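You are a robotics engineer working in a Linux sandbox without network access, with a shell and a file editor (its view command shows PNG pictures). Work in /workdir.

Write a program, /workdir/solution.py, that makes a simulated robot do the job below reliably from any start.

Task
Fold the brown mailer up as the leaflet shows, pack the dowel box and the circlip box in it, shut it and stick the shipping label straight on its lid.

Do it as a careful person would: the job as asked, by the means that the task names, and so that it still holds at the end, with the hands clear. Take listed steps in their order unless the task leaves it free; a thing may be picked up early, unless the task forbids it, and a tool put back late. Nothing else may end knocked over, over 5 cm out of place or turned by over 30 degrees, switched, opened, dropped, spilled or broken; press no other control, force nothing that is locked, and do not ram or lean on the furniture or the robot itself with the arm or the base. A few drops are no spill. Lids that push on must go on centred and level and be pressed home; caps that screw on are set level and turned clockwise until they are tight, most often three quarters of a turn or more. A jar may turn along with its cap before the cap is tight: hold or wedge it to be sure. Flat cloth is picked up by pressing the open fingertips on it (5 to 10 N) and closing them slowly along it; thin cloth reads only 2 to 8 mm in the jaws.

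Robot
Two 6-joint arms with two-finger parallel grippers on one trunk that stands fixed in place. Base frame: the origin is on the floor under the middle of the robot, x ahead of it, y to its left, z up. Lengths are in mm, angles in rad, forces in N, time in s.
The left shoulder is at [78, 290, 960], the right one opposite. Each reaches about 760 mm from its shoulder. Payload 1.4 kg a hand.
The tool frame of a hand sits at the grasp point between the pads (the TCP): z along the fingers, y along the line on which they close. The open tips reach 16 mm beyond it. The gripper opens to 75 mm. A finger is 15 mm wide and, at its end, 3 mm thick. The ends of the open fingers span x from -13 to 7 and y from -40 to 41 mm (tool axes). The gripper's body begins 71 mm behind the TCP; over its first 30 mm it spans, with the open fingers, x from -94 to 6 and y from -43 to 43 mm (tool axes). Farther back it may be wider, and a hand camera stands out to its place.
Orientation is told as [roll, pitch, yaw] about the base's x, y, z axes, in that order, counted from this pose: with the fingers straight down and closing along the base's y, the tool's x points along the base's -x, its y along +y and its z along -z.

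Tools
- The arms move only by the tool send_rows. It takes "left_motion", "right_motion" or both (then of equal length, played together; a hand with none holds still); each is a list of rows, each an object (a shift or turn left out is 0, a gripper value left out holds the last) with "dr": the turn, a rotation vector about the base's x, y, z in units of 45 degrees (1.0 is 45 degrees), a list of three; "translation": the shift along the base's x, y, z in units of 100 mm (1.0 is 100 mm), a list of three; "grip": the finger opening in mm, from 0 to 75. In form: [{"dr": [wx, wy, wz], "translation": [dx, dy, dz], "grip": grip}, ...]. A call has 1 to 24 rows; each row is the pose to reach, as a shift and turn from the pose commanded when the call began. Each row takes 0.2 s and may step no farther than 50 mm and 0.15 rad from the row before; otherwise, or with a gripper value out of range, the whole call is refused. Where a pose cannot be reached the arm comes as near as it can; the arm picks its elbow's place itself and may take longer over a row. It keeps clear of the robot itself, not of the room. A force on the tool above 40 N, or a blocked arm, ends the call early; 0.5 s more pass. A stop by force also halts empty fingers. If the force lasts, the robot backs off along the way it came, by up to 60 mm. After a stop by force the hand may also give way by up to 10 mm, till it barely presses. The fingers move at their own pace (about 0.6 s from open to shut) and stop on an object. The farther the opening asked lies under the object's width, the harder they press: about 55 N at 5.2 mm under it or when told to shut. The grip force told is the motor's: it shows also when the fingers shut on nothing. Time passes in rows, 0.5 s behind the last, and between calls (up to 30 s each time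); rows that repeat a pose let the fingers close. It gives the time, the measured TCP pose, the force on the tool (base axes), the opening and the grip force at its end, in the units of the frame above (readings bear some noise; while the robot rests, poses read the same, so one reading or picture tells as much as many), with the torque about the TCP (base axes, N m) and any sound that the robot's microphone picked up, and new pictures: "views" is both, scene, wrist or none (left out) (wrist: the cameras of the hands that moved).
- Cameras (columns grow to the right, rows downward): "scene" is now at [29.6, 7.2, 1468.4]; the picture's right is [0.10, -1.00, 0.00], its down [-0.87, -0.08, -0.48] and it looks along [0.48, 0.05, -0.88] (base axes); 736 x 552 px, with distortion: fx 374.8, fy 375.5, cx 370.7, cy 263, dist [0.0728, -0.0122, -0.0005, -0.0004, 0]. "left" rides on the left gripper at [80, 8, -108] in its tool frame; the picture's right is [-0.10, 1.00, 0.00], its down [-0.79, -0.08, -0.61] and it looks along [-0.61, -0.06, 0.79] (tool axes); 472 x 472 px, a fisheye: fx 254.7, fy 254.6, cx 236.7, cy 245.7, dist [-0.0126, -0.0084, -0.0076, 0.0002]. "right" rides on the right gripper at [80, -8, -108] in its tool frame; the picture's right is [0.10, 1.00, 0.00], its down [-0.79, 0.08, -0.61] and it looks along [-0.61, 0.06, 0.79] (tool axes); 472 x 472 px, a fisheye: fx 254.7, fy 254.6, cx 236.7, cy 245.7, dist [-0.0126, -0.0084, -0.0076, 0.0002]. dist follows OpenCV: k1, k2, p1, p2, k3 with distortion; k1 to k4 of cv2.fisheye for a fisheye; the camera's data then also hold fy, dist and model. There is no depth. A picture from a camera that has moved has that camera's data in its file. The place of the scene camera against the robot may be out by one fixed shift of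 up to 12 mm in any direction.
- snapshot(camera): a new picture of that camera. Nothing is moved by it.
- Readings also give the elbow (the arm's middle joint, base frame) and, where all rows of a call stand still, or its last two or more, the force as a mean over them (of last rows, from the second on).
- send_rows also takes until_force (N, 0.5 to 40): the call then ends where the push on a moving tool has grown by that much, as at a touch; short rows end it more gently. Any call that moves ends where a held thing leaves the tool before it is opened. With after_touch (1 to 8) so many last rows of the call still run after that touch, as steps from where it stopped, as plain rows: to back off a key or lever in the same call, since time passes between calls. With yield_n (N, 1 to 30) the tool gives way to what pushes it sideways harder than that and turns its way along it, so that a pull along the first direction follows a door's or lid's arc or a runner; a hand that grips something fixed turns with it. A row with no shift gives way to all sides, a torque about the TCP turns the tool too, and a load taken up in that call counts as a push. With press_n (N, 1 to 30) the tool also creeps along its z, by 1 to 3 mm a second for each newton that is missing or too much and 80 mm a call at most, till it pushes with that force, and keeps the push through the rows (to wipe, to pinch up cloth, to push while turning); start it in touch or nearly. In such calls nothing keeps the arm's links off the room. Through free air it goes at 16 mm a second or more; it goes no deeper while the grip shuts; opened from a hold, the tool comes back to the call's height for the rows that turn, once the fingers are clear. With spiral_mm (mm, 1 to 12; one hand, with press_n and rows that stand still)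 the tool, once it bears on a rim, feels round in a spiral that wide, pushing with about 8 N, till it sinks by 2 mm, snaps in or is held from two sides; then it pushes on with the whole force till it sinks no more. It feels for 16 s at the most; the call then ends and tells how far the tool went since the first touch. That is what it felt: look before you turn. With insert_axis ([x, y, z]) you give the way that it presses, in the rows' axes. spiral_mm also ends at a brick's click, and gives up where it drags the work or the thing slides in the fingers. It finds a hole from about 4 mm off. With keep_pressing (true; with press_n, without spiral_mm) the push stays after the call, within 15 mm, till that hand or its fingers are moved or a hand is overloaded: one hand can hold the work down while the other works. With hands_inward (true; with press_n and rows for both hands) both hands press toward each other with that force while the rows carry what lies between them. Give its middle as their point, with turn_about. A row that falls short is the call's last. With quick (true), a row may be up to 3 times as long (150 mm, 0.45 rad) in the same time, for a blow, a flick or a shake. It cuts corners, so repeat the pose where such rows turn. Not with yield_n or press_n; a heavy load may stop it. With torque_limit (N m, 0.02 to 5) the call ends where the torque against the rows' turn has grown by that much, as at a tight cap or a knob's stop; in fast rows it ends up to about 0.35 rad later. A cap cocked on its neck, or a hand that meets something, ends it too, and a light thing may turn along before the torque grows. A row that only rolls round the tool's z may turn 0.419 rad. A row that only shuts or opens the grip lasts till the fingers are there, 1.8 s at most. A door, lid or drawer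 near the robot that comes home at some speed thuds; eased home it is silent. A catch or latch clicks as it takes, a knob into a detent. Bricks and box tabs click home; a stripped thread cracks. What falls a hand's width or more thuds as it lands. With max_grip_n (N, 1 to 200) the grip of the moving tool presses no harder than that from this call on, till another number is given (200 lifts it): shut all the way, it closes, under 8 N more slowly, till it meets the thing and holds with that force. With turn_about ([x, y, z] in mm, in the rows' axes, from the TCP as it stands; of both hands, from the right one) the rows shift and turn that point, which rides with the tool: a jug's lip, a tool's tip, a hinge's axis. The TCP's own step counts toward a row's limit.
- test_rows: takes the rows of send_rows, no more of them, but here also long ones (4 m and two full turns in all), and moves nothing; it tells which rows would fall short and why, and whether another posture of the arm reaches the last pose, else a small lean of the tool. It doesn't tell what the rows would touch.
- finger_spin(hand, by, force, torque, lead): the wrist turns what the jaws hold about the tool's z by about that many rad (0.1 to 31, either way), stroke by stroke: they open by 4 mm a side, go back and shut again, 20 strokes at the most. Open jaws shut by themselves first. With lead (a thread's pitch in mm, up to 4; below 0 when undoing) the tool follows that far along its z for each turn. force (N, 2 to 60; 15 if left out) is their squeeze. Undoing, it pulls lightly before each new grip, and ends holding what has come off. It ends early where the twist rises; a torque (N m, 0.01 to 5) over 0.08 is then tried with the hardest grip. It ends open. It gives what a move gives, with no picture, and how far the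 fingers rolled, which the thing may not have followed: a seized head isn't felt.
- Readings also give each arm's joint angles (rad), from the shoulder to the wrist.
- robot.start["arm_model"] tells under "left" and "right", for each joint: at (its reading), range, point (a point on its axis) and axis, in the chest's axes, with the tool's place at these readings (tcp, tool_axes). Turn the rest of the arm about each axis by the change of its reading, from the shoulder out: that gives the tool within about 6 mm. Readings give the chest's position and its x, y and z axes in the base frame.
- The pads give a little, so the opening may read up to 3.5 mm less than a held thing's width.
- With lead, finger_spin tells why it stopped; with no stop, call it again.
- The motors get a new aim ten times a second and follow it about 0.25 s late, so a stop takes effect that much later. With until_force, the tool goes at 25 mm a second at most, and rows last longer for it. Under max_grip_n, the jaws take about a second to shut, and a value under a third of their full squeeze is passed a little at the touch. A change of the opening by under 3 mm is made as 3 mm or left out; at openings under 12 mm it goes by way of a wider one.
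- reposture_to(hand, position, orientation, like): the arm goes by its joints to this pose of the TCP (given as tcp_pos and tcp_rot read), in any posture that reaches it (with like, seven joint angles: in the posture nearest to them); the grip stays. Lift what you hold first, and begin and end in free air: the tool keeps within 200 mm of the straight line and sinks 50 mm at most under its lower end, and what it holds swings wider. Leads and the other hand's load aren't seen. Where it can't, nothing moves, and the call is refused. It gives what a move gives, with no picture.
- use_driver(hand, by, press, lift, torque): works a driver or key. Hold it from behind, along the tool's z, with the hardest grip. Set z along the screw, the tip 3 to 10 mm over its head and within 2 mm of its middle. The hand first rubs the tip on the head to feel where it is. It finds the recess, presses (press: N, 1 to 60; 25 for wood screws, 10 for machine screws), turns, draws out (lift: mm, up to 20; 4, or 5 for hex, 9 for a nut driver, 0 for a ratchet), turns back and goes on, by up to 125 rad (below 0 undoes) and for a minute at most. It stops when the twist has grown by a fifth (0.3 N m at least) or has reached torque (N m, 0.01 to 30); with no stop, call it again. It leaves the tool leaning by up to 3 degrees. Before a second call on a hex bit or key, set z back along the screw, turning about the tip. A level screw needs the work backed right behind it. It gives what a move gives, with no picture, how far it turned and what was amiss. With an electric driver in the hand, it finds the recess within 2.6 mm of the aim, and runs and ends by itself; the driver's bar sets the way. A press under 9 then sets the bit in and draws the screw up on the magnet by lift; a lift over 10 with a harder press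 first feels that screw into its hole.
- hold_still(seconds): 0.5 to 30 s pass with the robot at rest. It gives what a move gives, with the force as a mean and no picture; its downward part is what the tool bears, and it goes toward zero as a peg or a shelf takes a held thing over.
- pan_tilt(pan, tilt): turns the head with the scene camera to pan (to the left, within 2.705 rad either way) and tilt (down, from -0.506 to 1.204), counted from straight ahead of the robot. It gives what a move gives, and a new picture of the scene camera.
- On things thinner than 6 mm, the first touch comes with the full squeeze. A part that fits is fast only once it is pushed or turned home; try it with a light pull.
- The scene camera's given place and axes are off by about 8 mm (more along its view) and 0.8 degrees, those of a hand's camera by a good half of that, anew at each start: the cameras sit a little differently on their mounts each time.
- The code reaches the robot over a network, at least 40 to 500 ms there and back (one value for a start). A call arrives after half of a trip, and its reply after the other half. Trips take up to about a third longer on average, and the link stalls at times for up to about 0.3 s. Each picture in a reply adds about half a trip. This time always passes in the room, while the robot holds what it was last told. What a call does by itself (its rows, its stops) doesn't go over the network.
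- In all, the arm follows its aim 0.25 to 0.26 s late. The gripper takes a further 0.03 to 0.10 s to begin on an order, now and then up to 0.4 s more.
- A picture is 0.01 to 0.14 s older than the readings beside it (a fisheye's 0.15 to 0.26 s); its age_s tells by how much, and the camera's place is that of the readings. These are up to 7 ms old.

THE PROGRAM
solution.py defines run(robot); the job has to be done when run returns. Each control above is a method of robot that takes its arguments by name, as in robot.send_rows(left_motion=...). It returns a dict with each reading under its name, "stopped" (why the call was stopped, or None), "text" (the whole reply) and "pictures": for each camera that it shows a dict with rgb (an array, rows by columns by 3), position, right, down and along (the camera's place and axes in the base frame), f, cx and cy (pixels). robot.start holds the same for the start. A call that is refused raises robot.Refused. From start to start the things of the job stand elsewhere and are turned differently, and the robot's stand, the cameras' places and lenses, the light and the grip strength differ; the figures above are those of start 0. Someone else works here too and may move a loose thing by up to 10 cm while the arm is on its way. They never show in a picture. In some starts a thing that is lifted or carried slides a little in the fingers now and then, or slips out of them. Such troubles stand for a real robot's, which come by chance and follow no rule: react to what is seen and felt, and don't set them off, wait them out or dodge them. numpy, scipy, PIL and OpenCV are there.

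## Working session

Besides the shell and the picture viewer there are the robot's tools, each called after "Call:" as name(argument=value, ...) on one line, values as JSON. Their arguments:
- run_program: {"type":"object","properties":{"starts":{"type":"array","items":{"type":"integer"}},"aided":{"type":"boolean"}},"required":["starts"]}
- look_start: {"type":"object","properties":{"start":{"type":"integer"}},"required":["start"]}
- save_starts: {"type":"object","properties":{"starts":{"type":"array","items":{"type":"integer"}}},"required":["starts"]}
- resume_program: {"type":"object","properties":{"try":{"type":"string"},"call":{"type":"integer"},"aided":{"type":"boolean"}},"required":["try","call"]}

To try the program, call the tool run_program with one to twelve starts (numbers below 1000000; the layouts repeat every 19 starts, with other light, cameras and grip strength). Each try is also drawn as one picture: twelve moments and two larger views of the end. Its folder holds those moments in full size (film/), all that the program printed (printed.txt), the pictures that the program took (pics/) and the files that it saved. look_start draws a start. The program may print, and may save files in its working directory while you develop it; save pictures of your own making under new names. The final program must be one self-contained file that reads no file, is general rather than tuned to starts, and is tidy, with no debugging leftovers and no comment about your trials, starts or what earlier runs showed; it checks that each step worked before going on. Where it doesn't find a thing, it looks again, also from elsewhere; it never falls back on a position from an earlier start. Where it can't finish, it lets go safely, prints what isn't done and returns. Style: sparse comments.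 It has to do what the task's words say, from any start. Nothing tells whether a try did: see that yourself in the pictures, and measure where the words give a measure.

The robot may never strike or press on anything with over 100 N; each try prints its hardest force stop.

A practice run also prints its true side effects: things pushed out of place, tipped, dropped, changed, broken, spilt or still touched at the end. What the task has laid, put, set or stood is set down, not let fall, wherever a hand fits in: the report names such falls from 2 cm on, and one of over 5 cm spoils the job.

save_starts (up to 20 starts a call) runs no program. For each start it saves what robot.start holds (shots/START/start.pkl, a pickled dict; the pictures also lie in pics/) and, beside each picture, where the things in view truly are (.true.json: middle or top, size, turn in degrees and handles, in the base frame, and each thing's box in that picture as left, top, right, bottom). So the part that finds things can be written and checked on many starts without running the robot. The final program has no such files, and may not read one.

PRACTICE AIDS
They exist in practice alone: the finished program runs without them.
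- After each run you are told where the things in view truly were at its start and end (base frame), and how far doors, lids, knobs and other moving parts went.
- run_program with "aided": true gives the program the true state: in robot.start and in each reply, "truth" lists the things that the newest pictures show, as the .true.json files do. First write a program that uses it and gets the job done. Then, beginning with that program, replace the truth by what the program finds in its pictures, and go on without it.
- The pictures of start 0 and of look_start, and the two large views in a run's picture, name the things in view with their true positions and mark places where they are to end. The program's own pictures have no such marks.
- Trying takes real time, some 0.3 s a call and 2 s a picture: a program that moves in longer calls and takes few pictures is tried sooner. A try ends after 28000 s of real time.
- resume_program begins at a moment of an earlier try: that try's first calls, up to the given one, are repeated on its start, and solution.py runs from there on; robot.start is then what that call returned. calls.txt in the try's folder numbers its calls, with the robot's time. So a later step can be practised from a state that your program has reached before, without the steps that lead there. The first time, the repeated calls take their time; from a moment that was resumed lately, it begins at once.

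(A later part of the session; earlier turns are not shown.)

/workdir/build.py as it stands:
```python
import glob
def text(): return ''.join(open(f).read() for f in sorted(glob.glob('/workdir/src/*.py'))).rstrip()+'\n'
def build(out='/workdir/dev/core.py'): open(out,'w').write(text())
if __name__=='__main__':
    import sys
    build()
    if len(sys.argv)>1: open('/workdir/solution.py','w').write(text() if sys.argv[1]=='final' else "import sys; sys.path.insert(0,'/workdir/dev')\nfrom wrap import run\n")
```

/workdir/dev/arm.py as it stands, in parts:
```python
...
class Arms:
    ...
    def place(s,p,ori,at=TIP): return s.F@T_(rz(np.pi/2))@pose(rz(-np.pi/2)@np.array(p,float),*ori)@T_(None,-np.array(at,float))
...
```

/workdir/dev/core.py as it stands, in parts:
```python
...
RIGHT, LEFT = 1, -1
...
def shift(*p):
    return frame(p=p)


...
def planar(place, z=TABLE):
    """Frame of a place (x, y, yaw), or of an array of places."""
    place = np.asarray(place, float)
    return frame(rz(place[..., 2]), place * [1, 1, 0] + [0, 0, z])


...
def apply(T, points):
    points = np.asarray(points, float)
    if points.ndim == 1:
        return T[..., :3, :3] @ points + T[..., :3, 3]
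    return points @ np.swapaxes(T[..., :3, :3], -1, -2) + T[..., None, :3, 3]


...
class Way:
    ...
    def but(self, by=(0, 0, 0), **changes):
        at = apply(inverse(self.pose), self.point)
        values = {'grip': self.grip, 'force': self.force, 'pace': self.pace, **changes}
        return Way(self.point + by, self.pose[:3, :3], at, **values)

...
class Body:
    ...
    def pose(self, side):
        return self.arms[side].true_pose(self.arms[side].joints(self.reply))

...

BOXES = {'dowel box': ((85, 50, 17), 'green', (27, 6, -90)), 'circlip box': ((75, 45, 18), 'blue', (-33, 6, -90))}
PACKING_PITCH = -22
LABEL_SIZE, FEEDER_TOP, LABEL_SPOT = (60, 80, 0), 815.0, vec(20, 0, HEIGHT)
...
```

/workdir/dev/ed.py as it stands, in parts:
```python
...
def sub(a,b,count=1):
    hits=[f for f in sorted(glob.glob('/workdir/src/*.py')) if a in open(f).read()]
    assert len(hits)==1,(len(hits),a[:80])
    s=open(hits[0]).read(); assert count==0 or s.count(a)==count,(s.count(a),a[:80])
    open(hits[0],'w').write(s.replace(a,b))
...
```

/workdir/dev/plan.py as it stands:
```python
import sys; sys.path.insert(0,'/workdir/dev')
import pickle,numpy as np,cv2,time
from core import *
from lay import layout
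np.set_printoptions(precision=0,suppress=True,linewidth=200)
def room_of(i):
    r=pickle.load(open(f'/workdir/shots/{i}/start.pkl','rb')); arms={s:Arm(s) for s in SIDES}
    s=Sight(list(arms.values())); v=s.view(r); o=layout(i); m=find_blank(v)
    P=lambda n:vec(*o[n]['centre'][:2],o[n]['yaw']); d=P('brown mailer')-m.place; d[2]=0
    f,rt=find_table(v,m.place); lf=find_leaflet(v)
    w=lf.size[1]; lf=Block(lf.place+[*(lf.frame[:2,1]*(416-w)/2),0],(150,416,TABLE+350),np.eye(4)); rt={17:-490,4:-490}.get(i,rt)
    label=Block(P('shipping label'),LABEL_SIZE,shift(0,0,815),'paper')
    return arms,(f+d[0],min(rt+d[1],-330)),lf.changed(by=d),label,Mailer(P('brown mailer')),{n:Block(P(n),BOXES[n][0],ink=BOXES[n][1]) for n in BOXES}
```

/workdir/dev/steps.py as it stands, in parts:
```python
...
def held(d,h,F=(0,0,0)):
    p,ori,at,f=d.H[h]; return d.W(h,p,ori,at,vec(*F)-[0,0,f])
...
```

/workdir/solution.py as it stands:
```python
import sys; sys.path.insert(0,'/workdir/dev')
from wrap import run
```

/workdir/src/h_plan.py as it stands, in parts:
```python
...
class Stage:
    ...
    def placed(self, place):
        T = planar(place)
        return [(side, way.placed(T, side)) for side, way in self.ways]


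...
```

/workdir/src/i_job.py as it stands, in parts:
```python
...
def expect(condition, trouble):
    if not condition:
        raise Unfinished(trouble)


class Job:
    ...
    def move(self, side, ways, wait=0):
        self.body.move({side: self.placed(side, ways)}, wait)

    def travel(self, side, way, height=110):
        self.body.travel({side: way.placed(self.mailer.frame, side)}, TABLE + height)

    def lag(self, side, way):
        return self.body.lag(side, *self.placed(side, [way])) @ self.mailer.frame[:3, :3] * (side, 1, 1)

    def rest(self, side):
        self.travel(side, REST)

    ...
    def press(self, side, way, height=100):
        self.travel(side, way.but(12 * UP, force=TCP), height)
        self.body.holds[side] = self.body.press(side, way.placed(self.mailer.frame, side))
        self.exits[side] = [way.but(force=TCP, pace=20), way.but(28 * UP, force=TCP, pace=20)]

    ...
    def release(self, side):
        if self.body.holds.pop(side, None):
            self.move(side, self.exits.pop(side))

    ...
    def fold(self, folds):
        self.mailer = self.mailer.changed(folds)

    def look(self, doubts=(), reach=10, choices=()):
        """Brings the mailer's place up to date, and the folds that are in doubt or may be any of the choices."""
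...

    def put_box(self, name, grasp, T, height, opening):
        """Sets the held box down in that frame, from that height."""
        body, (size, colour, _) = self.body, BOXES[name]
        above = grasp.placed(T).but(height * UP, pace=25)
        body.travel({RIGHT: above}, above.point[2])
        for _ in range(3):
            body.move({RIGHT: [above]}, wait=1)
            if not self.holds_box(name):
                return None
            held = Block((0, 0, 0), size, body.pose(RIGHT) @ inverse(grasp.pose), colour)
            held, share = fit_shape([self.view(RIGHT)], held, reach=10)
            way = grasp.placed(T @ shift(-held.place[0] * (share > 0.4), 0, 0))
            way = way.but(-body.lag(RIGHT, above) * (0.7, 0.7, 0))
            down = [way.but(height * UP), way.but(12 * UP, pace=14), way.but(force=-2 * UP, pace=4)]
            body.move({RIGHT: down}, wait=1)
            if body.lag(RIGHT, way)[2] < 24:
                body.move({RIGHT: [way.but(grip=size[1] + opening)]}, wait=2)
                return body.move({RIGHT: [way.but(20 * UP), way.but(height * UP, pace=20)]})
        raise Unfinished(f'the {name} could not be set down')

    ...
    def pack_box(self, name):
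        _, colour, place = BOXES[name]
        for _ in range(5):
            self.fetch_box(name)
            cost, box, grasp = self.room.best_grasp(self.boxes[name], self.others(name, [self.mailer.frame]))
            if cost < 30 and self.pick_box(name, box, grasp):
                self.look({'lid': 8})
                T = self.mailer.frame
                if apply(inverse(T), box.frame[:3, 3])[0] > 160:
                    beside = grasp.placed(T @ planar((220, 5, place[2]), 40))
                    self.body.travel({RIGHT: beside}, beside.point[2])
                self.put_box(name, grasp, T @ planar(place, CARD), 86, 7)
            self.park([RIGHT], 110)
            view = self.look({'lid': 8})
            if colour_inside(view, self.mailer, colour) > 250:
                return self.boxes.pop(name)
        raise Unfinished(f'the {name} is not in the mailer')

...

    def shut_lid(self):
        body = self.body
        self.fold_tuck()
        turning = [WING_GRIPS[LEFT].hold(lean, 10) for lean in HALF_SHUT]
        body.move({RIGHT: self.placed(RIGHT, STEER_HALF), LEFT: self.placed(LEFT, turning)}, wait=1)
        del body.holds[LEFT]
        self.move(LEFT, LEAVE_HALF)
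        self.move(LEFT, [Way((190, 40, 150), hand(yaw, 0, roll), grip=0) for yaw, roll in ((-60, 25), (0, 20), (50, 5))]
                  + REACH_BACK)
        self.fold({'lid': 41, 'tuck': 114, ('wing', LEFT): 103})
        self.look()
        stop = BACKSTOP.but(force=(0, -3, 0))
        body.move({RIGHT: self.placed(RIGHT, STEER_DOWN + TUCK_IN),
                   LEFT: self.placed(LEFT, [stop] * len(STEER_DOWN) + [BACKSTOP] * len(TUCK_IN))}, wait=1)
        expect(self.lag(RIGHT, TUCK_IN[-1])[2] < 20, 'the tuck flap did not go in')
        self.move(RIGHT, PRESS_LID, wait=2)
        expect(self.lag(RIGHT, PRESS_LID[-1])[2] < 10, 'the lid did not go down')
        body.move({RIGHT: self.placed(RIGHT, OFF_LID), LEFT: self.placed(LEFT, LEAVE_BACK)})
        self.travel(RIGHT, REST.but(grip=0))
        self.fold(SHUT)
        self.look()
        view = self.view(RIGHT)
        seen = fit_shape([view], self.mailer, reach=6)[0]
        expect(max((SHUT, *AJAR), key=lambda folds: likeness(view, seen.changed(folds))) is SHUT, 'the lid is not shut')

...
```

```bash
cd /workdir && cat dev/ed.py && python - <<'E'
import sys; sys.path.insert(0,'dev')
from ed import *
sub('''    def put_box(self, name, grasp, T, height, opening):
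        """Sets the held box down in that frame, from that height."""''','''    def put_box(self, name, grasp, T, height, opening, push=0):
        """Sets the held box down in that frame, from that height, and pushes it so far ahead."""''')
sub('''shift(-held.place[0] * (share > 0.4), 0, 0))''','''shift(-held.place[0] * np.interp(share, (0.4, 0.7), (0, 1)), 0, 0))''')
sub('''            if body.lag(RIGHT, way)[2] < 24:
                body.move({RIGHT: [way.but(grip=size[1] + opening)]}, wait=2)
''','''            if body.lag(RIGHT, way)[2] < 24:
                way = way.but(-push * T[:3, 0], pace=3)
                body.move({RIGHT: [way, way, way.but(grip=size[1] + opening)]}, wait=2)
''')
sub('''self.put_box(name, grasp, T @ planar(place, CARD), 86, 7)''','''self.put_box(name, grasp, T @ planar(place, CARD), 86, 7, TUCK_ROOM)''')
sub('''(27, 6, -90)''','''(27, 5, -90)''')
sub('''(-33, 6, -90))}
''','''(-33, 7, -90))}
TUCK_ROOM = 8                 # the boxes are pushed back so far, to leave the tuck flap its way down
''')
sub('''        expect(self.lag(RIGHT, PRESS_LID[-1])[2] < 10, 'the lid did not go down')
        body.move({RIGHT: self.placed(RIGHT, OFF_LID), LEFT: self.placed(LEFT, LEAVE_BACK)})
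        self.travel(RIGHT, REST.but(grip=0))
        self.fold(SHUT)
        self.look()
''','''        expect(self.lag(RIGHT, PRESS_LID[-1])[2] < 14, 'the lid did not go down')
        body.move({RIGHT: self.placed(RIGHT, OFF_LID), LEFT: self.placed(LEFT, LEAVE_BACK)})
        self.travel(RIGHT, REST.but(grip=0))
        self.fold(SHUT)
        self.look()
        back = self.lid_height(30, 8)
        expect(any(self.lid_height(-34, force) < back + 2.5 for force in (10, 15, 20)), 'the lid does not lie flat')
        self.rest(RIGHT)
        self.look()
''')
sub('''    def shut_lid(self):
''','''    def lid_height(self, y, force):
        """Presses on the middle line of the lid."""
        self.press(RIGHT, dab(-LABEL_SPOT[0], y, force), 85)
        height = apply(self.body.pose(RIGHT), TIP)[2]
        self.release(RIGHT)
        return height

    def shut_lid(self):
''')
E
grep -n "def rest" -A2 src/i_job.py; sed -n 68,84p src/h_plan.py
```

```text
import glob
def sub(a,b,count=1):
    hits=[f for f in sorted(glob.glob('/workdir/src/*.py')) if a in open(f).read()]
    assert len(hits)==1,(len(hits),a[:80])
    s=open(hits[0]).read(); assert count==0 or s.count(a)==count,(s.count(a),a[:80])
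    open(hits[0],'w').write(s.replace(a,b))
def between(a,b,new):
    """replace from the start of a up to (not including) b"""
    hits=[f for f in sorted(glob.glob('/workdir/src/*.py')) if a in open(f).read()]
    assert len(hits)==1,(len(hits),a[:80])
    s=open(hits[0]).read(); assert s.count(a)==1,a; i=s.index(a); j=s.index(b,i+1) if b else len(s)
    open(hits[0],'w').write(s[:i]+new+s[j:])
36:    def rest(self, side):
37-        self.travel(side, REST)
38-


def aside_stage(side):
    return Stage(for_hand(side, [by_front_wall(93)]), FOLDED, usual=(360, 130, -90))


def closing_stage(heading, slope):
    packing = [box_grasp(size).placed(planar(place, CARD)) for size, _, place in BOXES.values()]
    labelling = [laying_label(heading, slope)[1], *leaving_label(heading, slope)[::2]]
    ways = for_hand(RIGHT, packing, WINGS[RIGHT][0], WINGS[RIGHT][1][2::3], REACH_TUCK, map(tucking, (0, 55, 115)),
                    STEER_DOWN[::4], [PRESS_LID[-1], dab(0, 25)])
    ways += for_hand(LEFT, reach_for_lid(90, -27), WINGS[LEFT][0], WINGS[LEFT][1][2::3], LEAVE_HALF[1:], REACH_BACK,
                     [BACKSTOP], [way.placed(np.eye(4), LEFT) for way in labelling])
    return Stage(ways, FOLDED, usual=(388, 10, -96))


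class Room:
```

```bash
cd /workdir && python - <<'E'
import sys; sys.path.insert(0,'dev')
from ed import *
sub('''                way = way.but(-push * T[:3, 0], pace=3)
                body.move({RIGHT: [way, way, way.but(grip=size[1] + opening)]}, wait=2)
''','''                way = way.but(-push * T[:3, 0])
                body.move({RIGHT: [way.but(pace=3), way, way.but(grip=size[1] + opening)]}, wait=2)
''')
sub('''        self.rest(RIGHT)
        self.look()
        view = self.view(RIGHT)
''','''        self.rest(RIGHT)
        view = self.view(RIGHT)
''')
E
awk 'length>120' src/*.py; python build.py dev && timeout 400 python dev/dry2.py 5 | tail -5
```

```text
   67 raise_front  joint ('left', 3) -0
   147 first_side/raise_side/hook/travel/travel  joint ('right', 3) 0
   267 shut_lid/fold_tuck  joint ('right', 2) -0
   276 shut_lid/fold_tuck  joint ('right', 2) -0
   285 shut_lid/fold_tuck  joint ('right', 2) -0
Traceback (most recent call last):
  File "/workdir/dev/dry2.py", line 87, in <module>
    for i in sys.argv[1:]: go(int(i))
                           ~~^^^^^^^^
  File "/workdir/dev/dry2.py", line 84, in go
    t=f.t; step(); o+=f' {k}:{f.t-t:.0f}'
           ~~~~^^
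  File "/workdir/dev/core.py", line 2108, in shut_lid
    self.fold_tuck()
    ~~~~~~~~~~~~~~^^
  File "/workdir/dev/core.py", line 2097, in fold_tuck
    raise Unfinished('the tuck flap could not be folded')
core.Unfinished: the tuck flap could not be folded
```

Call:
run_program(starts=[157,155,158,159,160,161,162,163,164,165,166,167], aided=true)

```text
start 157: the program ran to its end; ended at 944 s after 429 calls; force stops 0; side effects: none; picture: runs/119_start157/film.png
truly, at the start (base frame, mm): brown mailer middle [460.0, 105.0, 741.0], turned -105.0 degrees; dowel box middle [629.0, -118.0, 748.0], turned -35.0 degrees; brown mailer inside top [463.0, 104.0, 743.0], turned -105.0 degrees; circlip box middle [600.0, -224.0, 749.0], turned -100.0 degrees; shipping label middle [566.0, 466.0, 815.0], turned -122.0 degrees; brown mailer front wall middle [378.0, 128.0, 741.0], turned to 0.0 degrees (shut 90.0, open 0.0); brown mailer left front ear middle [408.0, 232.0, 741.0], turned to -0.0 degrees (shut 90.0, open 0.0); brown mailer left outer wall middle [491.0, 220.0, 741.0], turned to -0.0 degrees (shut 90.0, open 0.0); brown mailer right front ear middle [351.0, 22.0, 741.0], turned to -0.0 degrees (shut 90.0, open 0.0); brown mailer left wall top middle [500.0, 253.0, 741.0], turned to 0.0 degrees (shut 90.0, open 0.0); brown mailer left inner wall middle [509.0, 285.0, 741.0], turned to 0.0 degrees (shut 90.0, open 0.0); brown mailer right outer wall middle [428.0, -10.0, 741.0], turned to -0.0 degrees (shut 90.0, open 0.0); brown mailer back wall middle [541.0, 83.0, 741.0], turned to -0.0 degrees (shut 90.0, open 0.0); brown mailer left back ear middle [568.0, 188.0, 741.0], turned to 0.0 degrees (shut 90.0, open 0.0); brown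 mailer right wall top middle [419.0, -42.0, 741.0], turned to 0.0 degrees (shut 90.0, open 0.0); brown mailer right back ear middle [511.0, -22.0, 741.0], turned to 0.0 degrees (shut 90.0, open 0.0)
truly, at the end (base frame, mm): brown mailer middle [418.0, -18.0, 741.0], turned -84.0 degrees; dowel box middle [428.0, -42.0, 751.0], turned 6.0 degrees; brown mailer inside top [422.0, -18.0, 743.0], turned -84.0 degrees; shipping label middle [424.0, -38.0, 802.0], turned -83.0 degrees; lead boot middle [399.0, 595.0, 749.0], turned -90.0 degrees; lead boot middle [399.0, 650.0, 749.0], turned -90.0 degrees; lead boot middle [399.0, 705.0, 749.0], turned -90.0 degrees; brown mailer right front ear middle [397.0, -106.0, 771.0], turned to 89.5 degrees (shut 90.0, open 0.0); brown mailer right wall top middle [427.0, -103.0, 802.0], turned to 91.6 degrees (shut 90.0, open 0.0); ignition lead middle [550.0, 589.0, 745.0]; label feeder middle [603.0, 443.0, 777.0], turned -122.0 degrees
truly, parts that move: brown mailer front wall turns from 90 (shut) to 0 (open) degrees: 0 at the start, -0.2 to 160.4 on the way, 89.3 at the end; brown mailer left front ear turns from 90 (shut) to 0 (open) degrees: -0 at the start, -75.9 to 154 on the way, 89.5 at the end; brown mailer left outer wall turns from 90 (shut) to 0 (open) degrees: -0 at the start, -0 to 90.5 on the way, 89.6 at the end; brown mailer right front ear turns from 90 (shut) to 0 (open) degrees: -0 at the start, -75.9 to 154.8 on the way, 89.5 at the end; brown mailer left wall top turns from 90 (shut) to 0 (open) degrees: 0 at the start, 0 to 98.6 on the way, 86.2 at the end; brown mailer left inner wall turns from 90 (shut) to 0 (open) degrees: 0 at the start, -0.3 to 106.6 on the way, 93.1 at the end; brown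 mailer right outer wall turns from 90 (shut) to 0 (open) degrees: -0 at the start, -1.1 to 90.4 on the way, 89.6 at the end; brown mailer back wall turns from 90 (shut) to 0 (open) degrees: -0 at the start, -0 to 148 on the way, 91.1 at the end
end

start 155: the program ran to its end; ended at 774 s after 367 calls; force stops 0; side effects: none; picture: runs/119_start155/film.png
truly, at the start (base frame, mm): brown mailer middle [405.0, -4.0, 741.0], turned 164.0 degrees; dowel box middle [577.0, -271.0, 748.0], turned -169.0 degrees; brown mailer inside top [404.0, -8.0, 743.0], turned 164.0 degrees; circlip box middle [307.0, -302.0, 749.0], turned 154.0 degrees; shipping label middle [455.0, 355.0, 815.0], turned -127.0 degrees; brown mailer right front ear middle [323.0, 106.0, 741.0], turned to -0.0 degrees (shut 90.0, open 0.0); brown mailer right lid wing middle [263.0, -137.0, 741.0], turned to 0.0 degrees (shut 90.0, open 0.0); brown mailer lid middle [358.0, -165.0, 741.0], turned to -0.0 degrees (shut 90.0, open 0.0); brown mailer right outer wall middle [290.0, 29.0, 741.0], turned to -0.0 degrees (shut 90.0, open 0.0); brown mailer right wall top middle [258.0, 39.0, 741.0], turned to 0.0 degrees (shut 90.0, open 0.0); brown mailer right back ear middle [277.0, -53.0, 741.0], turned to 0.0 degrees (shut 90.0, open 0.0); brown mailer back wall middle [381.0, -85.0, 741.0], turned to -0.0 degrees (shut 90.0, open 0.0); brown mailer right inner wall middle [226.0, 48.0, 741.0], turned to 0.0 degrees (shut 90.0, open 0.0); brown mailer tuck flap middle [336.0, -241.0, 741.0], turned to -0.0 degrees (shut 90.0, open 0.0); brown mailer front wall middle [428.0, 77.0, 741.0], turned to 0.0 degrees (shut 90.0, open 0.0); brown mailer left lid wing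 middle [454.0, -192.0, 741.0], turned to 0.0 degrees (shut 90.0, open 0.0)
truly, at the end (base frame, mm): brown mailer middle [407.0, -4.0, 741.0], turned -86.0 degrees; brown mailer inside top [411.0, -3.0, 743.0], turned -86.0 degrees; circlip box middle [419.0, 34.0, 752.0], turned -176.0 degrees; shipping label middle [412.0, -20.0, 802.0], turned -85.0 degrees; lead boot middle [249.0, 495.0, 749.0], turned -90.0 degrees; lead boot middle [249.0, 550.0, 749.0], turned -90.0 degrees; lead boot middle [249.0, 605.0, 749.0], turned -90.0 degrees; ignition lead middle [400.0, 489.0, 745.0]; ignition lead middle [400.0, 544.0, 745.0]; ignition lead middle [400.0, 599.0, 745.0]; label feeder middle [489.0, 329.0, 777.0], turned -127.0 degrees; lead boot middle [551.0, 495.0, 749.0], turned -90.0 degrees; lead boot middle [551.0, 550.0, 749.0], turned -90.0 degrees; brown mailer right wall top middle [413.0, -89.0, 803.0], turned to 84.0 degrees (shut 90.0, open 0.0); lead boot middle [551.0, 605.0, 749.0], turned -90.0 degrees; brown mailer right front ear middle [382.0, -91.0, 771.0], turned to 89.5 degrees (shut 90.0, open 0.0)
truly, parts that move: brown mailer right front ear turns from 90 (shut) to 0 (open) degrees: -0 at the start, -75 to 154.6 on the way, 89.5 at the end; brown mailer right lid wing turns from 90 (shut) to 0 (open) degrees: 0 at the start, -1.4 to 172 on the way, 101.5 at the end; brown mailer lid turns from 90 (shut) to 0 (open) degrees: -0 at the start, -56.5 to 91.4 on the way, 91.4 at the end; brown mailer right outer wall turns from 90 (shut) to 0 (open) degrees: -0 at the start, -0 to 90.4 on the way, 89.6 at the end; brown mailer right wall top turns from 90 (shut) to 0 (open) degrees: 0 at the start, 0 to 97.4 on the way, 84 at the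 end; brown mailer right back ear turns from 90 (shut) to 0 (open) degrees: 0 at the start, -30.7 to 132.8 on the way, 89.5 at the end; brown mailer back wall turns from 90 (shut) to 0 (open) degrees: -0 at the start, -0 to 149.3 on the way, 91.1 at the end; brown mailer right inner wall turns from 90 (shut) to 0 (open) degrees: 0 at the start, -2 to 106.2 on the way, 95.3 at the end
end

start 158: the program ran to its end; ended at 854 s after 371 calls; force stops 0; side effects: none; picture: runs/119_start158/film.png
truly, at the start (base frame, mm): brown mailer middle [277.0, 10.0, 741.0], turned -81.0 degrees; dowel box middle [508.0, -240.0, 748.0], turned 139.0 degrees; brown mailer inside top [281.0, 11.0, 743.0], turned -81.0 degrees; circlip box middle [401.0, -318.0, 749.0], turned 117.0 degrees; shipping label middle [383.0, 297.0, 815.0], turned -53.0 degrees; brown mailer left back ear middle [342.0, 131.0, 741.0], turned to 0.0 degrees (shut 90.0, open 0.0); brown mailer left outer wall middle [258.0, 128.0, 741.0], turned to -0.0 degrees (shut 90.0, open 0.0); brown mailer left wall top middle [253.0, 161.0, 741.0], turned to 0.0 degrees (shut 90.0, open 0.0); brown mailer right inner wall middle [306.0, -173.0, 741.0], turned to 0.0 degrees (shut 90.0, open 0.0); brown mailer back wall middle [360.0, 24.0, 741.0], turned to -0.0 degrees (shut 90.0, open 0.0); brown mailer left inner wall middle [247.0, 194.0, 741.0], turned to 0.0 degrees (shut 90.0, open 0.0); brown mailer left lid wing middle [427.0, 135.0, 741.0], turned to 0.0 degrees (shut 90.0, open 0.0); brown mailer right wall top middle [301.0, -140.0, 741.0], turned to 0.0 degrees (shut 90.0, open 0.0); brown mailer left front ear middle [177.0, 105.0, 741.0], turned to -0.0 degrees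 (shut 90.0, open 0.0); brown mailer lid middle [442.0, 37.0, 741.0], turned to -0.0 degrees (shut 90.0, open 0.0); brown mailer right outer wall middle [295.0, -107.0, 741.0], turned to -0.0 degrees (shut 90.0, open 0.0)
truly, at the end (base frame, mm): brown mailer middle [377.0, -51.0, 741.0], turned -89.0 degrees; brown mailer inside top [381.0, -51.0, 743.0], turned -89.0 degrees; shipping label middle [383.0, -75.0, 802.0], turned -91.0 degrees; lead boot middle [249.0, 495.0, 749.0], turned -90.0 degrees; lead boot middle [249.0, 550.0, 749.0], turned -90.0 degrees; lead boot middle [249.0, 605.0, 749.0], turned -90.0 degrees; ignition lead middle [400.0, 489.0, 745.0]; label feeder middle [417.0, 323.0, 777.0], turned -53.0 degrees; ignition lead middle [400.0, 544.0, 745.0]; ignition lead middle [400.0, 599.0, 745.0]; brown mailer right wall top middle [379.0, -136.0, 803.0], turned to 87.2 degrees (shut 90.0, open 0.0); brown mailer right front ear middle [348.0, -136.0, 771.0], turned to 89.5 degrees (shut 90.0, open 0.0); brown mailer right outer wall middle [379.0, -139.0, 772.0], turned to 89.5 degrees (shut 90.0, open 0.0); brown mailer right inner wall middle [379.0, -132.0, 773.0], turned to 92.1 degrees (shut 90.0, open 0.0); lead boot middle [551.0, 495.0, 749.0], turned -90.0 degrees; brown mailer right lid wing middle [380.0, -123.0, 778.0], turned to 103.1 degrees (shut 90.0, open 0.0)
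truly, parts that move: brown mailer left back ear turns from 90 (shut) to 0 (open) degrees: 0 at the start, -27.2 to 156.1 on the way, 89.5 at the end; brown mailer left outer wall turns from 90 (shut) to 0 (open) degrees: -0 at the start, -0 to 90.4 on the way, 89.6 at the end; brown mailer left wall top turns from 90 (shut) to 0 (open) degrees: 0 at the start, 0 to 98.7 on the way, 81.6 at the end; brown mailer right inner wall turns from 90 (shut) to 0 (open) degrees: 0 at the start, -2.1 to 101.6 on the way, 92.1 at the end; brown mailer back wall turns from 90 (shut) to 0 (open) degrees: -0 at the start, -0 to 148 on the way, 91.1 at the end; brown mailer left inner wall turns from 90 (shut) to 0 (open) degrees: 0 at the start, -0.3 to 107.7 on the way, 97.7 at the end; brown mailer left lid wing turns from 90 (shut) to 0 (open) degrees: 0 at the start, -1.5 to 172 on the way, 103.1 at the end; brown mailer right wall top turns from 90 (shut) to 0 (open) degrees: 0 at the start, 0 to 99 on the way, 87.2 at the end
end

start 159: the program ran to its end; ended at 934 s after 348 calls; force stops 0; side effects: none; picture: runs/119_start159/film.png
truly, at the start (base frame, mm): brown mailer middle [445.0, -102.0, 741.0], turned -71.0 degrees; dowel box middle [648.0, -342.0, 748.0], turned 105.0 degrees; brown mailer inside top [448.0, -100.0, 743.0], turned -71.0 degrees; circlip box middle [553.0, -357.0, 749.0], turned -104.0 degrees; shipping label middle [648.0, 209.0, 815.0], turned -105.0 degrees; brown mailer left front ear middle [330.0, -27.0, 741.0], turned to -0.0 degrees (shut 90.0, open 0.0); brown mailer left inner wall middle [383.0, 74.0, 741.0], turned to 0.0 degrees (shut 90.0, open 0.0); brown mailer left wall top middle [394.0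, 43.0, 741.0], turned to 0.0 degrees (shut 90.0, open 0.0); brown mailer left outer wall middle [405.0, 11.0, 741.0], turned to -0.0 degrees (shut 90.0, open 0.0); brown mailer front wall middle [365.0, -129.0, 741.0], turned to 0.0 degrees (shut 90.0, open 0.0); brown mailer left back ear middle [487.0, 28.0, 741.0], turned to 0.0 degrees (shut 90.0, open 0.0); brown mailer back wall middle [524.0, -74.0, 741.0], turned to -0.0 degrees (shut 90.0, open 0.0); brown mailer left lid wing middle [570.0, 47.0, 741.0], turned to 0.0 degrees (shut 90.0, open 0.0); brown mailer right front ear middle [402.0, -232.0, 741.0], turned to -0.0 degrees (shut 90.0, open 0.0); brown mailer right outer wall middle [484.0, -214.0, 741.0], turned to -0.0 degrees (shut 90.0, open 0.0); brown mailer lid middle [603.0, -46.0, 741.0], turned to -0.0 degrees (shut 90.0, open 0.0)
truly, at the end (base frame, mm): brown mailer middle [427.0, -12.0, 741.0], turned -88.0 degrees; brown mailer inside top [431.0, -12.0, 743.0], turned -88.0 degrees; shipping label middle [429.0, -31.0, 802.0], turned -88.0 degrees; lead boot middle [399.0, 495.0, 749.0], turned -90.0 degrees; lead boot middle [399.0, 550.0, 749.0], turned -90.0 degrees; lead boot middle [399.0, 605.0, 749.0], turned -90.0 degrees; ignition lead middle [550.0, 489.0, 745.0]; ignition lead middle [550.0, 544.0, 745.0]; brown mailer right wall top middle [429.0, -98.0, 803.0], turned to 87.0 degrees (shut 90.0, open 0.0); ignition lead middle [550.0, 599.0, 745.0]; brown mailer right front ear middle [399.0, -98.0, 771.0], turned to 89.5 degrees (shut 90.0, open 0.0); brown mailer right outer wall middle [429.0, -101.0, 772.0], turned to 89.5 degrees (shut 90.0, open 0.0)
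truly, parts that move: brown mailer left front ear turns from 90 (shut) to 0 (open) degrees: -0 at the start, -74.3 to 154.9 on the way, 89.5 at the end; brown mailer left inner wall turns from 90 (shut) to 0 (open) degrees: 0 at the start, -2 to 106.3 on the way, 87 at the end; brown mailer left wall top turns from 90 (shut) to 0 (open) degrees: 0 at the start, 0 to 99.1 on the way, 92.4 at the end; brown mailer left outer wall turns from 90 (shut) to 0 (open) degrees: -0 at the start, -0 to 90.4 on the way, 89.6 at the end; brown mailer front wall turns from 90 (shut) to 0 (open) degrees: 0 at the start, 0 to 159.9 on the way, 89.3 at the end; brown mailer left back ear turns from 90 (shut) to 0 (open) degrees: 0 at the start, -28.9 to 129 on the way, 89.5 at the end; brown mailer back wall turns from 90 (shut) to 0 (open) degrees: -0 at the start, -0 to 148.8 on the way, 91.1 at the end; brown mailer left lid wing turns from 90 (shut) to 0 (open) degrees: 0 at the start, -1.4 to 172 on the way, 103.1 at the end
end

start 160: the program ran to its end; ended at 778 s after 363 calls; force stops 1, the hardest at 40 N; side effects: none; picture: runs/119_start160/film.png
truly, at the start (base frame, mm): brown mailer middle [363.0, -17.0, 741.0], turned -109.0 degrees; dowel box middle [456.0, -320.0, 748.0], turned 109.0 degrees; brown mailer inside top [366.0, -19.0, 743.0], turned -109.0 degrees; circlip box middle [302.0, -329.0, 749.0], turned -26.0 degrees; shipping label middle [492.0, 254.0, 815.0], turned -79.0 degrees; lead boot middle [249.0, 445.0, 749.0], turned -90.0 degrees; brown mailer right inner wall middle [301.0, -193.0, 741.0], turned to 0.0 degrees (shut 90.0, open 0.0); lead boot middle [249.0, 500.0, 749.0], turned -90.0 degrees; brown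 mailer right wall top middle [312.0, -162.0, 741.0], turned to 0.0 degrees (shut 90.0, open 0.0); ignition lead middle [400.0, 439.0, 745.0]; brown mailer right outer wall middle [323.0, -130.0, 741.0], turned to -0.0 degrees (shut 90.0, open 0.0); lead boot middle [249.0, 555.0, 749.0], turned -90.0 degrees; ignition lead middle [400.0, 494.0, 745.0]; brown mailer right back ear middle [405.0, -147.0, 741.0], turned to 0.0 degrees (shut 90.0, open 0.0); ignition lead middle [400.0, 549.0, 745.0]; brown mailer right front ear middle [248.0, -92.0, 741.0], turned to -0.0 degrees (shut 90.0, open 0.0)
truly, at the end (base frame, mm): brown mailer middle [374.0, -16.0, 741.0], turned -88.0 degrees; brown mailer inside top [378.0, -16.0, 743.0], turned -88.0 degrees; circlip box middle [382.0, 23.0, 752.0], turned 2.0 degrees; shipping label middle [377.0, -33.0, 802.0], turned -87.0 degrees; lead boot middle [249.0, 445.0, 749.0], turned -90.0 degrees; lead boot middle [249.0, 500.0, 749.0], turned -90.0 degrees; lead boot middle [249.0, 555.0, 749.0], turned -90.0 degrees; ignition lead middle [400.0, 439.0, 745.0]; ignition lead middle [400.0, 494.0, 745.0]; ignition lead middle [400.0, 549.0, 745.0]; lead boot middle [551.0, 445.0, 749.0], turned -90.0 degrees; lead boot middle [551.0, 500.0, 749.0], turned -90.0 degrees; brown mailer right wall top middle [377.0, -101.0, 803.0], turned to 85.8 degrees (shut 90.0, open 0.0); brown mailer right front ear middle [347.0, -102.0, 771.0], turned to 89.5 degrees (shut 90.0, open 0.0); label feeder middle [534.0, 262.0, 777.0], turned -79.0 degrees; lead boot middle [551.0, 555.0, 749.0], turned -90.0 degrees
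truly, parts that move: brown mailer right inner wall turns from 90 (shut) to 0 (open) degrees: 0 at the start, -1.3 to 107.6 on the way, 93.5 at the end; brown mailer right wall top turns from 90 (shut) to 0 (open) degrees: 0 at the start, 0 to 89.7 on the way, 85.8 at the end; brown mailer right outer wall turns from 90 (shut) to 0 (open) degrees: -0 at the start, -0 to 90.4 on the way, 89.6 at the end; brown mailer right back ear turns from 90 (shut) to 0 (open) degrees: 0 at the start, -26.2 to 136.5 on the way, 89.5 at the end; brown mailer right front ear turns from 90 (shut) to 0 (open) degrees: -0 at the start, -76.2 to 158.1 on the way, 89.5 at the end; brown mailer left front ear turns from 90 (shut) to 0 (open) degrees: -0 at the start, -76.2 to 155.4 on the way, 89.5 at the end; brown mailer front wall turns from 90 (shut) to 0 (open) degrees: 0 at the start, 0 to 160.5 on the way, 89.3 at the end; brown mailer left outer wall turns from 90 (shut) to 0 (open) degrees: -0 at the start, -0 to 90.5 on the way, 89.5 at the end
end

start 161: the program ran to its end; ended at 831 s after 367 calls; force stops 0; side effects: none; picture: runs/119_start161/film.png
truly, at the start (base frame, mm): brown mailer middle [385.0, -100.0, 741.0], turned -94.0 degrees; dowel box middle [484.0, -343.0, 748.0], turned 98.0 degrees; brown mailer inside top [389.0, -101.0, 743.0], turned -94.0 degrees; circlip box middle [658.0, -277.0, 749.0], turned 8.0 degrees; shipping label middle [639.0, 240.0, 815.0], turned -110.0 degrees; brown mailer right front ear middle [295.0, -203.0, 741.0], turned to -0.0 degrees (shut 90.0, open 0.0); brown mailer left front ear middle [310.0, 14.0, 741.0], turned to -0.0 degrees (shut 90.0, open 0.0); brown mailer front wall middle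 [301.0, -95.0, 741.0], turned to -0.0 degrees (shut 90.0, open 0.0); brown mailer right outer wall middle [377.0, -219.0, 741.0], turned to -0.0 degrees (shut 90.0, open 0.0); brown mailer right wall top middle [374.0, -253.0, 741.0], turned to 0.0 degrees (shut 90.0, open 0.0); brown mailer left wall top middle [396.0, 52.0, 741.0], turned to 0.0 degrees (shut 90.0, open 0.0); brown mailer left outer wall middle [394.0, 18.0, 741.0], turned to -0.0 degrees (shut 90.0, open 0.0); brown mailer left inner wall middle [398.0, 85.0, 741.0], turned to 0.0 degrees (shut 90.0, open 0.0); brown mailer right inner wall middle [372.0, -286.0, 741.0], turned to 0.0 degrees (shut 90.0, open 0.0); brown mailer right back ear middle [460.0, -215.0, 741.0], turned to 0.0 degrees (shut 90.0, open 0.0); brown mailer back wall middle [470.0, -107.0, 741.0], turned to -0.0 degrees (shut 90.0, open 0.0)
truly, at the end (base frame, mm): brown mailer middle [384.0, -9.0, 741.0], turned -91.0 degrees; brown mailer inside top [388.0, -9.0, 743.0], turned -91.0 degrees; shipping label middle [384.0, -32.0, 802.0], turned -92.0 degrees; lead boot middle [349.0, 445.0, 749.0], turned -90.0 degrees; lead boot middle [349.0, 500.0, 749.0], turned -90.0 degrees; lead boot middle [349.0, 555.0, 749.0], turned -90.0 degrees; ignition lead middle [500.0, 439.0, 745.0]; ignition lead middle [500.0, 494.0, 745.0]; ignition lead middle [500.0, 549.0, 745.0]; brown mailer right wall top middle [382.0, -94.0, 803.0], turned to 87.0 degrees (shut 90.0, open 0.0); brown mailer right front ear middle [352.0, -94.0, 771.0], turned to 89.5 degrees (shut 90.0, open 0.0); brown mailer right outer wall middle [382.0, -98.0, 772.0], turned to 89.6 degrees (shut 90.0, open 0.0); brown mailer right inner wall middle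 [383.0, -91.0, 773.0], turned to 92.3 degrees (shut 90.0, open 0.0); brown mailer right lid wing middle [384.0, -81.0, 778.0], turned to 102.2 degrees (shut 90.0, open 0.0); brown mailer left wall top middle [386.0, 76.0, 802.0], turned to 91.8 degrees (shut 90.0, open 0.0)
truly, parts that move: brown mailer right front ear turns from 90 (shut) to 0 (open) degrees: -0 at the start, -74.6 to 155.5 on the way, 89.5 at the end; brown mailer left front ear turns from 90 (shut) to 0 (open) degrees: -0 at the start, -74.6 to 157.4 on the way, 89.5 at the end; brown mailer front wall turns from 90 (shut) to 0 (open) degrees: -0 at the start, -0 to 160 on the way, 89.3 at the end; brown mailer right outer wall turns from 90 (shut) to 0 (open) degrees: -0 at the start, -0 to 90.4 on the way, 89.6 at the end; brown mailer right wall top turns from 90 (shut) to 0 (open) degrees: 0 at the start, 0 to 98.8 on the way, 87 at the end; brown mailer left wall top turns from 90 (shut) to 0 (open) degrees: 0 at the start, 0 to 99 on the way, 91.8 at the end; brown mailer left outer wall turns from 90 (shut) to 0 (open) degrees: -0 at the start, -0 to 90.4 on the way, 89.6 at the end; brown mailer left inner wall turns from 90 (shut) to 0 (open) degrees: 0 at the start, -2 to 110.8 on the way, 87.5 at the end
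end

start 162: the program ran to its end; ended at 794 s after 393 calls; force stops 0; side effects: none; picture: runs/119_start162/film.png
truly, at the start (base frame, mm): brown mailer middle [251.0, -86.0, 741.0], turned -64.0 degrees; dowel box middle [408.0, -221.0, 748.0], turned -75.0 degrees; brown mailer inside top [254.0, -84.0, 743.0], turned -64.0 degrees; circlip box middle [539.0, -240.0, 749.0], turned -155.0 degrees; shipping label middle [429.0, 332.0, 815.0], turned -82.0 degrees; brown mailer left back ear middle [279.0, 48.0, 741.0], turned to 0.0 degrees (shut 90.0, open 0.0); brown mailer left outer wall middle [200.0, 21.0, 741.0], turned to -0.0 degrees (shut 90.0, open 0.0); brown mailer left wall top middle [185.0, 52.0, 741.0], turned to 0.0 degrees (shut 90.0, open 0.0); brown mailer left lid wing middle [359.0, 76.0, 741.0], turned to 0.0 degrees (shut 90.0, open 0.0); brown mailer left inner wall middle [171.0, 82.0, 741.0], turned to 0.0 degrees (shut 90.0, open 0.0); brown mailer back wall middle [327.0, -50.0, 741.0], turned to -0.0 degrees (shut 90.0, open 0.0); brown mailer lid middle [402.0, -14.0, 741.0], turned to -0.0 degrees (shut 90.0, open 0.0); brown mailer tuck flap middle [473.0, 20.0, 741.0], turned to -0.0 degrees (shut 90.0, open 0.0); brown mailer front wall middle [175.0, -122.0, 741.0], turned to 0.0 degrees (shut 90.0, open 0.0); brown mailer right back ear middle [373.0, -149.0, 741.0], turned to 0.0 degrees (shut 90.0, open 0.0); brown mailer right lid wing middle [445.0, -104.0, 741.0], turned to 0.0 degrees (shut 90.0, open 0.0)
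truly, at the end (base frame, mm): brown mailer middle [393.0, -11.0, 741.0], turned -89.0 degrees; brown mailer inside top [397.0, -11.0, 743.0], turned -89.0 degrees; shipping label middle [398.0, -25.0, 802.0], turned -89.0 degrees; lead boot middle [199.0, 495.0, 749.0], turned -90.0 degrees; lead boot middle [199.0, 550.0, 749.0], turned -90.0 degrees; ignition lead middle [350.0, 489.0, 745.0]; ignition lead middle [350.0, 544.0, 745.0]; lead boot middle [199.0, 605.0, 749.0], turned -90.0 degrees; ignition lead middle [350.0, 599.0, 745.0]; label feeder middle [472.0, 338.0, 777.0], turned -82.0 degrees; lead boot middle [501.0, 495.0, 749.0], turned -90.0 degrees; lead boot middle [501.0, 550.0, 749.0], turned -90.0 degrees; lead boot middle [501.0, 605.0, 749.0], turned -90.0 degrees; brown mailer right wall top middle [394.0, -96.0, 803.0], turned to 82.6 degrees (shut 90.0, open 0.0); brown mailer right front ear middle [364.0, -96.0, 771.0], turned to 89.5 degrees (shut 90.0, open 0.0); brown mailer left wall top middle [391.0, 74.0, 803.0], turned to 83.9 degrees (shut 90.0, open 0.0)
truly, parts that move: brown mailer left back ear turns from 90 (shut) to 0 (open) degrees: 0 at the start, -28.4 to 154.7 on the way, 89.5 at the end; brown mailer left outer wall turns from 90 (shut) to 0 (open) degrees: -0 at the start, -0 to 90.5 on the way, 89.6 at the end; brown mailer left wall top turns from 90 (shut) to 0 (open) degrees: 0 at the start, 0 to 98.5 on the way, 83.9 at the end; brown mailer left lid wing turns from 90 (shut) to 0 (open) degrees: 0 at the start, -1.5 to 172 on the way, 103.2 at the end; brown mailer left inner wall turns from 90 (shut) to 0 (open) degrees: 0 at the start, 0 to 106.6 on the way, 95.3 at the end; brown mailer back wall turns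 from 90 (shut) to 0 (open) degrees: -0 at the start, -0 to 148.7 on the way, 91.1 at the end; brown mailer lid turns from 90 (shut) to 0 (open) degrees: -0 at the start, -55.6 to 91.5 on the way, 91.5 at the end; brown mailer tuck flap turns from 90 (shut) to 0 (open) degrees: -0 at the start, -0 to 115.4 on the way, 88.1 at the end
end

start 163: the program ran to its end; ended at 800 s after 357 calls; force stops 0; side effects: none; picture: runs/119_start163/film.png
truly, at the start (base frame, mm): brown mailer middle [439.0, 31.0, 741.0], turned -83.0 degrees; dowel box middle [637.0, -212.0, 748.0], turned 139.0 degrees; brown mailer inside top [443.0, 31.0, 743.0], turned -83.0 degrees; circlip box middle [529.0, -292.0, 749.0], turned 0.0 degrees; shipping label middle [578.0, 273.0, 815.0], turned -69.0 degrees; brown mailer left front ear middle [344.0, 129.0, 741.0], turned to -0.0 degrees (shut 90.0, open 0.0); brown mailer left outer wall middle [425.0, 149.0, 741.0], turned to -0.0 degrees (shut 90.0, open 0.0); brown mailer left wall top middle [421.0, 183.0, 741.0], turned to 0.0 degrees (shut 90.0, open 0.0); brown mailer front wall middle [356.0, 21.0, 741.0], turned to 0.0 degrees (shut 90.0, open 0.0); brown mailer left inner wall middle [418.0, 216.0, 741.0], turned to 0.0 degrees (shut 90.0, open 0.0); brown mailer left back ear middle [509.0, 148.0, 741.0], turned to 0.0 degrees (shut 90.0, open 0.0); brown mailer right front ear middle [369.0, -87.0, 741.0], turned to -0.0 degrees (shut 90.0, open 0.0); brown mailer back wall middle [523.0, 41.0, 741.0], turned to -0.0 degrees (shut 90.0, open 0.0); brown mailer right outer wall middle [453.0, -87.0, 741.0], turned to -0.0 degrees (shut 90.0, open 0.0); brown mailer left lid wing middle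 [594.0, 149.0, 741.0], turned to 0.0 degrees (shut 90.0, open 0.0); brown mailer right wall top middle [457.0, -121.0, 741.0], turned to 0.0 degrees (shut 90.0, open 0.0)
truly, at the end (base frame, mm): brown mailer middle [386.0, 3.0, 741.0], turned -87.0 degrees; brown mailer inside top [390.0, 3.0, 743.0], turned -87.0 degrees; shipping label middle [388.0, -14.0, 802.0], turned -87.0 degrees; lead boot middle [349.0, 495.0, 749.0], turned -90.0 degrees; lead boot middle [349.0, 550.0, 749.0], turned -90.0 degrees; lead boot middle [349.0, 605.0, 749.0], turned -90.0 degrees; ignition lead middle [500.0, 489.0, 745.0]; ignition lead middle [500.0, 544.0, 745.0]; ignition lead middle [500.0, 599.0, 745.0]; brown mailer left wall top middle [382.0, 88.0, 803.0], turned to 83.7 degrees (shut 90.0, open 0.0); brown mailer left front ear middle [351.0, 86.0, 771.0], turned to 89.5 degrees (shut 90.0, open 0.0); brown mailer right wall top middle [391.0, -83.0, 802.0], turned to 92.4 degrees (shut 90.0, open 0.0); brown mailer left outer wall middle [382.0, 91.0, 772.0], turned to 89.6 degrees (shut 90.0, open 0.0); brown mailer right front ear middle [360.0, -84.0, 771.0], turned to 89.5 degrees (shut 90.0, open 0.0); brown mailer left inner wall middle [382.0, 84.0, 773.0], turned to 95.6 degrees (shut 90.0, open 0.0)
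truly, parts that move: brown mailer left front ear turns from 90 (shut) to 0 (open) degrees: -0 at the start, -73.8 to 154.4 on the way, 89.5 at the end; brown mailer left outer wall turns from 90 (shut) to 0 (open) degrees: -0 at the start, -0 to 90.5 on the way, 89.6 at the end; brown mailer left wall top turns from 90 (shut) to 0 (open) degrees: 0 at the start, 0 to 98.6 on the way, 83.7 at the end; brown mailer front wall turns from 90 (shut) to 0 (open) degrees: 0 at the start, 0 to 159.7 on the way, 89.4 at the end; brown mailer left inner wall turns from 90 (shut) to 0 (open) degrees: 0 at the start, -2.5 to 110.6 on the way, 95.6 at the end; brown mailer left back ear turns from 90 (shut) to 0 (open) degrees: 0 at the start, -29.9 to 153.7 on the way, 89.5 at the end; brown mailer right front ear turns from 90 (shut) to 0 (open) degrees: -0 at the start, -73.8 to 154.4 on the way, 89.5 at the end; brown mailer back wall turns from 90 (shut) to 0 (open) degrees: -0 at the start, -0 to 149.1 on the way, 91.1 at the end
end

start 164: the program ran to its end; ended at 344 s after 140 calls; force stops 0; side effects: mb mailer front is still touched; picture: runs/119_start164/film.png
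truly, at the start (base frame, mm): brown mailer middle [341.0, -92.0, 741.0], turned -82.0 degrees; dowel box middle [571.0, -263.0, 748.0], turned 113.0 degrees; brown mailer inside top [345.0, -91.0, 743.0], turned -82.0 degrees; circlip box middle [466.0, -300.0, 749.0], turned 80.0 degrees; shipping label middle [381.0, 283.0, 815.0], turned -91.0 degrees; brown mailer left front ear middle [244.0, 5.0, 741.0], turned to -0.0 degrees (shut 90.0, open 0.0); brown mailer left outer wall middle [325.0, 26.0, 741.0], turned to -0.0 degrees (shut 90.0, open 0.0); brown mailer right front ear middle [273.0, -211.0, 741.0], turned to -0.0 degrees (shut 90.0, open 0.0); brown mailer right wall top middle [361.0, -243.0, 741.0], turned to 0.0 degrees (shut 90.0, open 0.0); brown mailer right outer wall middle [357.0, -210.0, 741.0], turned to -0.0 degrees (shut 90.0, open 0.0); brown mailer left wall top middle [321.0, 60.0, 741.0], turned to 0.0 degrees (shut 90.0, open 0.0); brown mailer right inner wall middle [366.0, -276.0, 741.0], turned to 0.0 degrees (shut 90.0, open 0.0); brown mailer left inner wall middle [316.0, 93.0, 741.0], turned to 0.0 degrees (shut 90.0, open 0.0); brown mailer front wall middle [258.0, -103.0, 741.0], turned to 0.0 degrees (shut 90.0, open 0.0); brown mailer left back ear middle [409.0, 27.0, 741.0], turned to 0.0 degrees (shut 90.0, open 0.0); brown mailer right back ear middle [438.0, -188.0, 741.0], turned to 0.0 degrees (shut 90.0, open 0.0)
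truly, at the end (base frame, mm): brown mailer middle [361.0, -18.0, 742.0], turned -105.0 degrees; dowel box middle [276.0, -379.0, 748.0], turned -90.0 degrees; brown mailer inside top [365.0, -19.0, 743.0], turned -105.0 degrees; circlip box middle [457.0, -361.0, 749.0], turned -135.0 degrees; shipping label middle [381.0, 283.0, 815.0], turned -91.0 degrees; brown mailer left front ear middle [319.0, 100.0, 770.0], turned to -41.8 degrees (shut 90.0, open 0.0); brown mailer front wall middle [308.0, -3.0, 772.0], turned to 88.0 degrees (shut 90.0, open 0.0); brown mailer left outer wall middle [391.0, 97.0, 742.0], turned to 0.6 degrees (shut 90.0, open 0.0); brown mailer left wall top middle [400.0, 130.0, 742.0], turned to 0.1 degrees (shut 90.0, open 0.0); brown mailer back wall middle [428.0, -35.0, 768.0], turned to 59.7 degrees (shut 90.0, open 0.0); brown mailer left back ear middle [455.0, 70.0, 767.0], turned to 0.1 degrees (shut 90.0, open 0.0); brown mailer left inner wall middle [409.0, 162.0, 742.0], turned to -0.0 degrees (shut 90.0, open 0.0); brown mailer right inner wall middle [313.0, -197.0, 742.0], turned to 0.2 degrees (shut 90.0, open 0.0); brown mailer right front ear middle [266.0, -98.0, 770.0], turned to -41.8 degrees (shut 90.0, open 0.0); brown mailer right wall top middle [321.0, -165.0, 742.0], turned to -0.2 degrees (shut 90.0, open 0.0); brown mailer right lid wing middle [442.0, -142.0, 840.0], turned to 1.1 degrees (shut 90.0, open 0.0)
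truly, parts that move: brown mailer left front ear turns from 90 (shut) to 0 (open) degrees: -0 at the start, -75.5 to -0 on the way, -41.8 at the end; brown mailer left outer wall turns from 90 (shut) to 0 (open) degrees: -0 at the start, -0 to 1 on the way, 0.6 at the end; brown mailer right front ear turns from 90 (shut) to 0 (open) degrees: -0 at the start, -75.5 to -0 on the way, -41.8 at the end; brown mailer right wall top turns from 90 (shut) to 0 (open) degrees: 0 at the start, -0.2 to 0 on the way, -0.2 at the end; brown mailer right outer wall turns from 90 (shut) to 0 (open) degrees: -0 at the start, -0 to 1.2 on the way, 0.1 at the end; brown mailer left wall top turns from 90 (shut) to 0 (open) degrees: 0 at the start, 0 to 0.2 on the way, 0.1 at the end; brown mailer right inner wall turns from 90 (shut) to 0 (open) degrees: 0 at the start, 0 to 0.3 on the way, 0.2 at the end; brown mailer left inner wall turns from 90 (shut) to 0 (open) degrees: 0 at the start, 0 to 0 on the way, -0 at the end
FAILED 4 the back wall the back wall could not be raised call 137

start 165: the program ran to its end; ended at 819 s after 386 calls; force stops 1, the hardest at 40 N; side effects: none; picture: runs/119_start165/film.png
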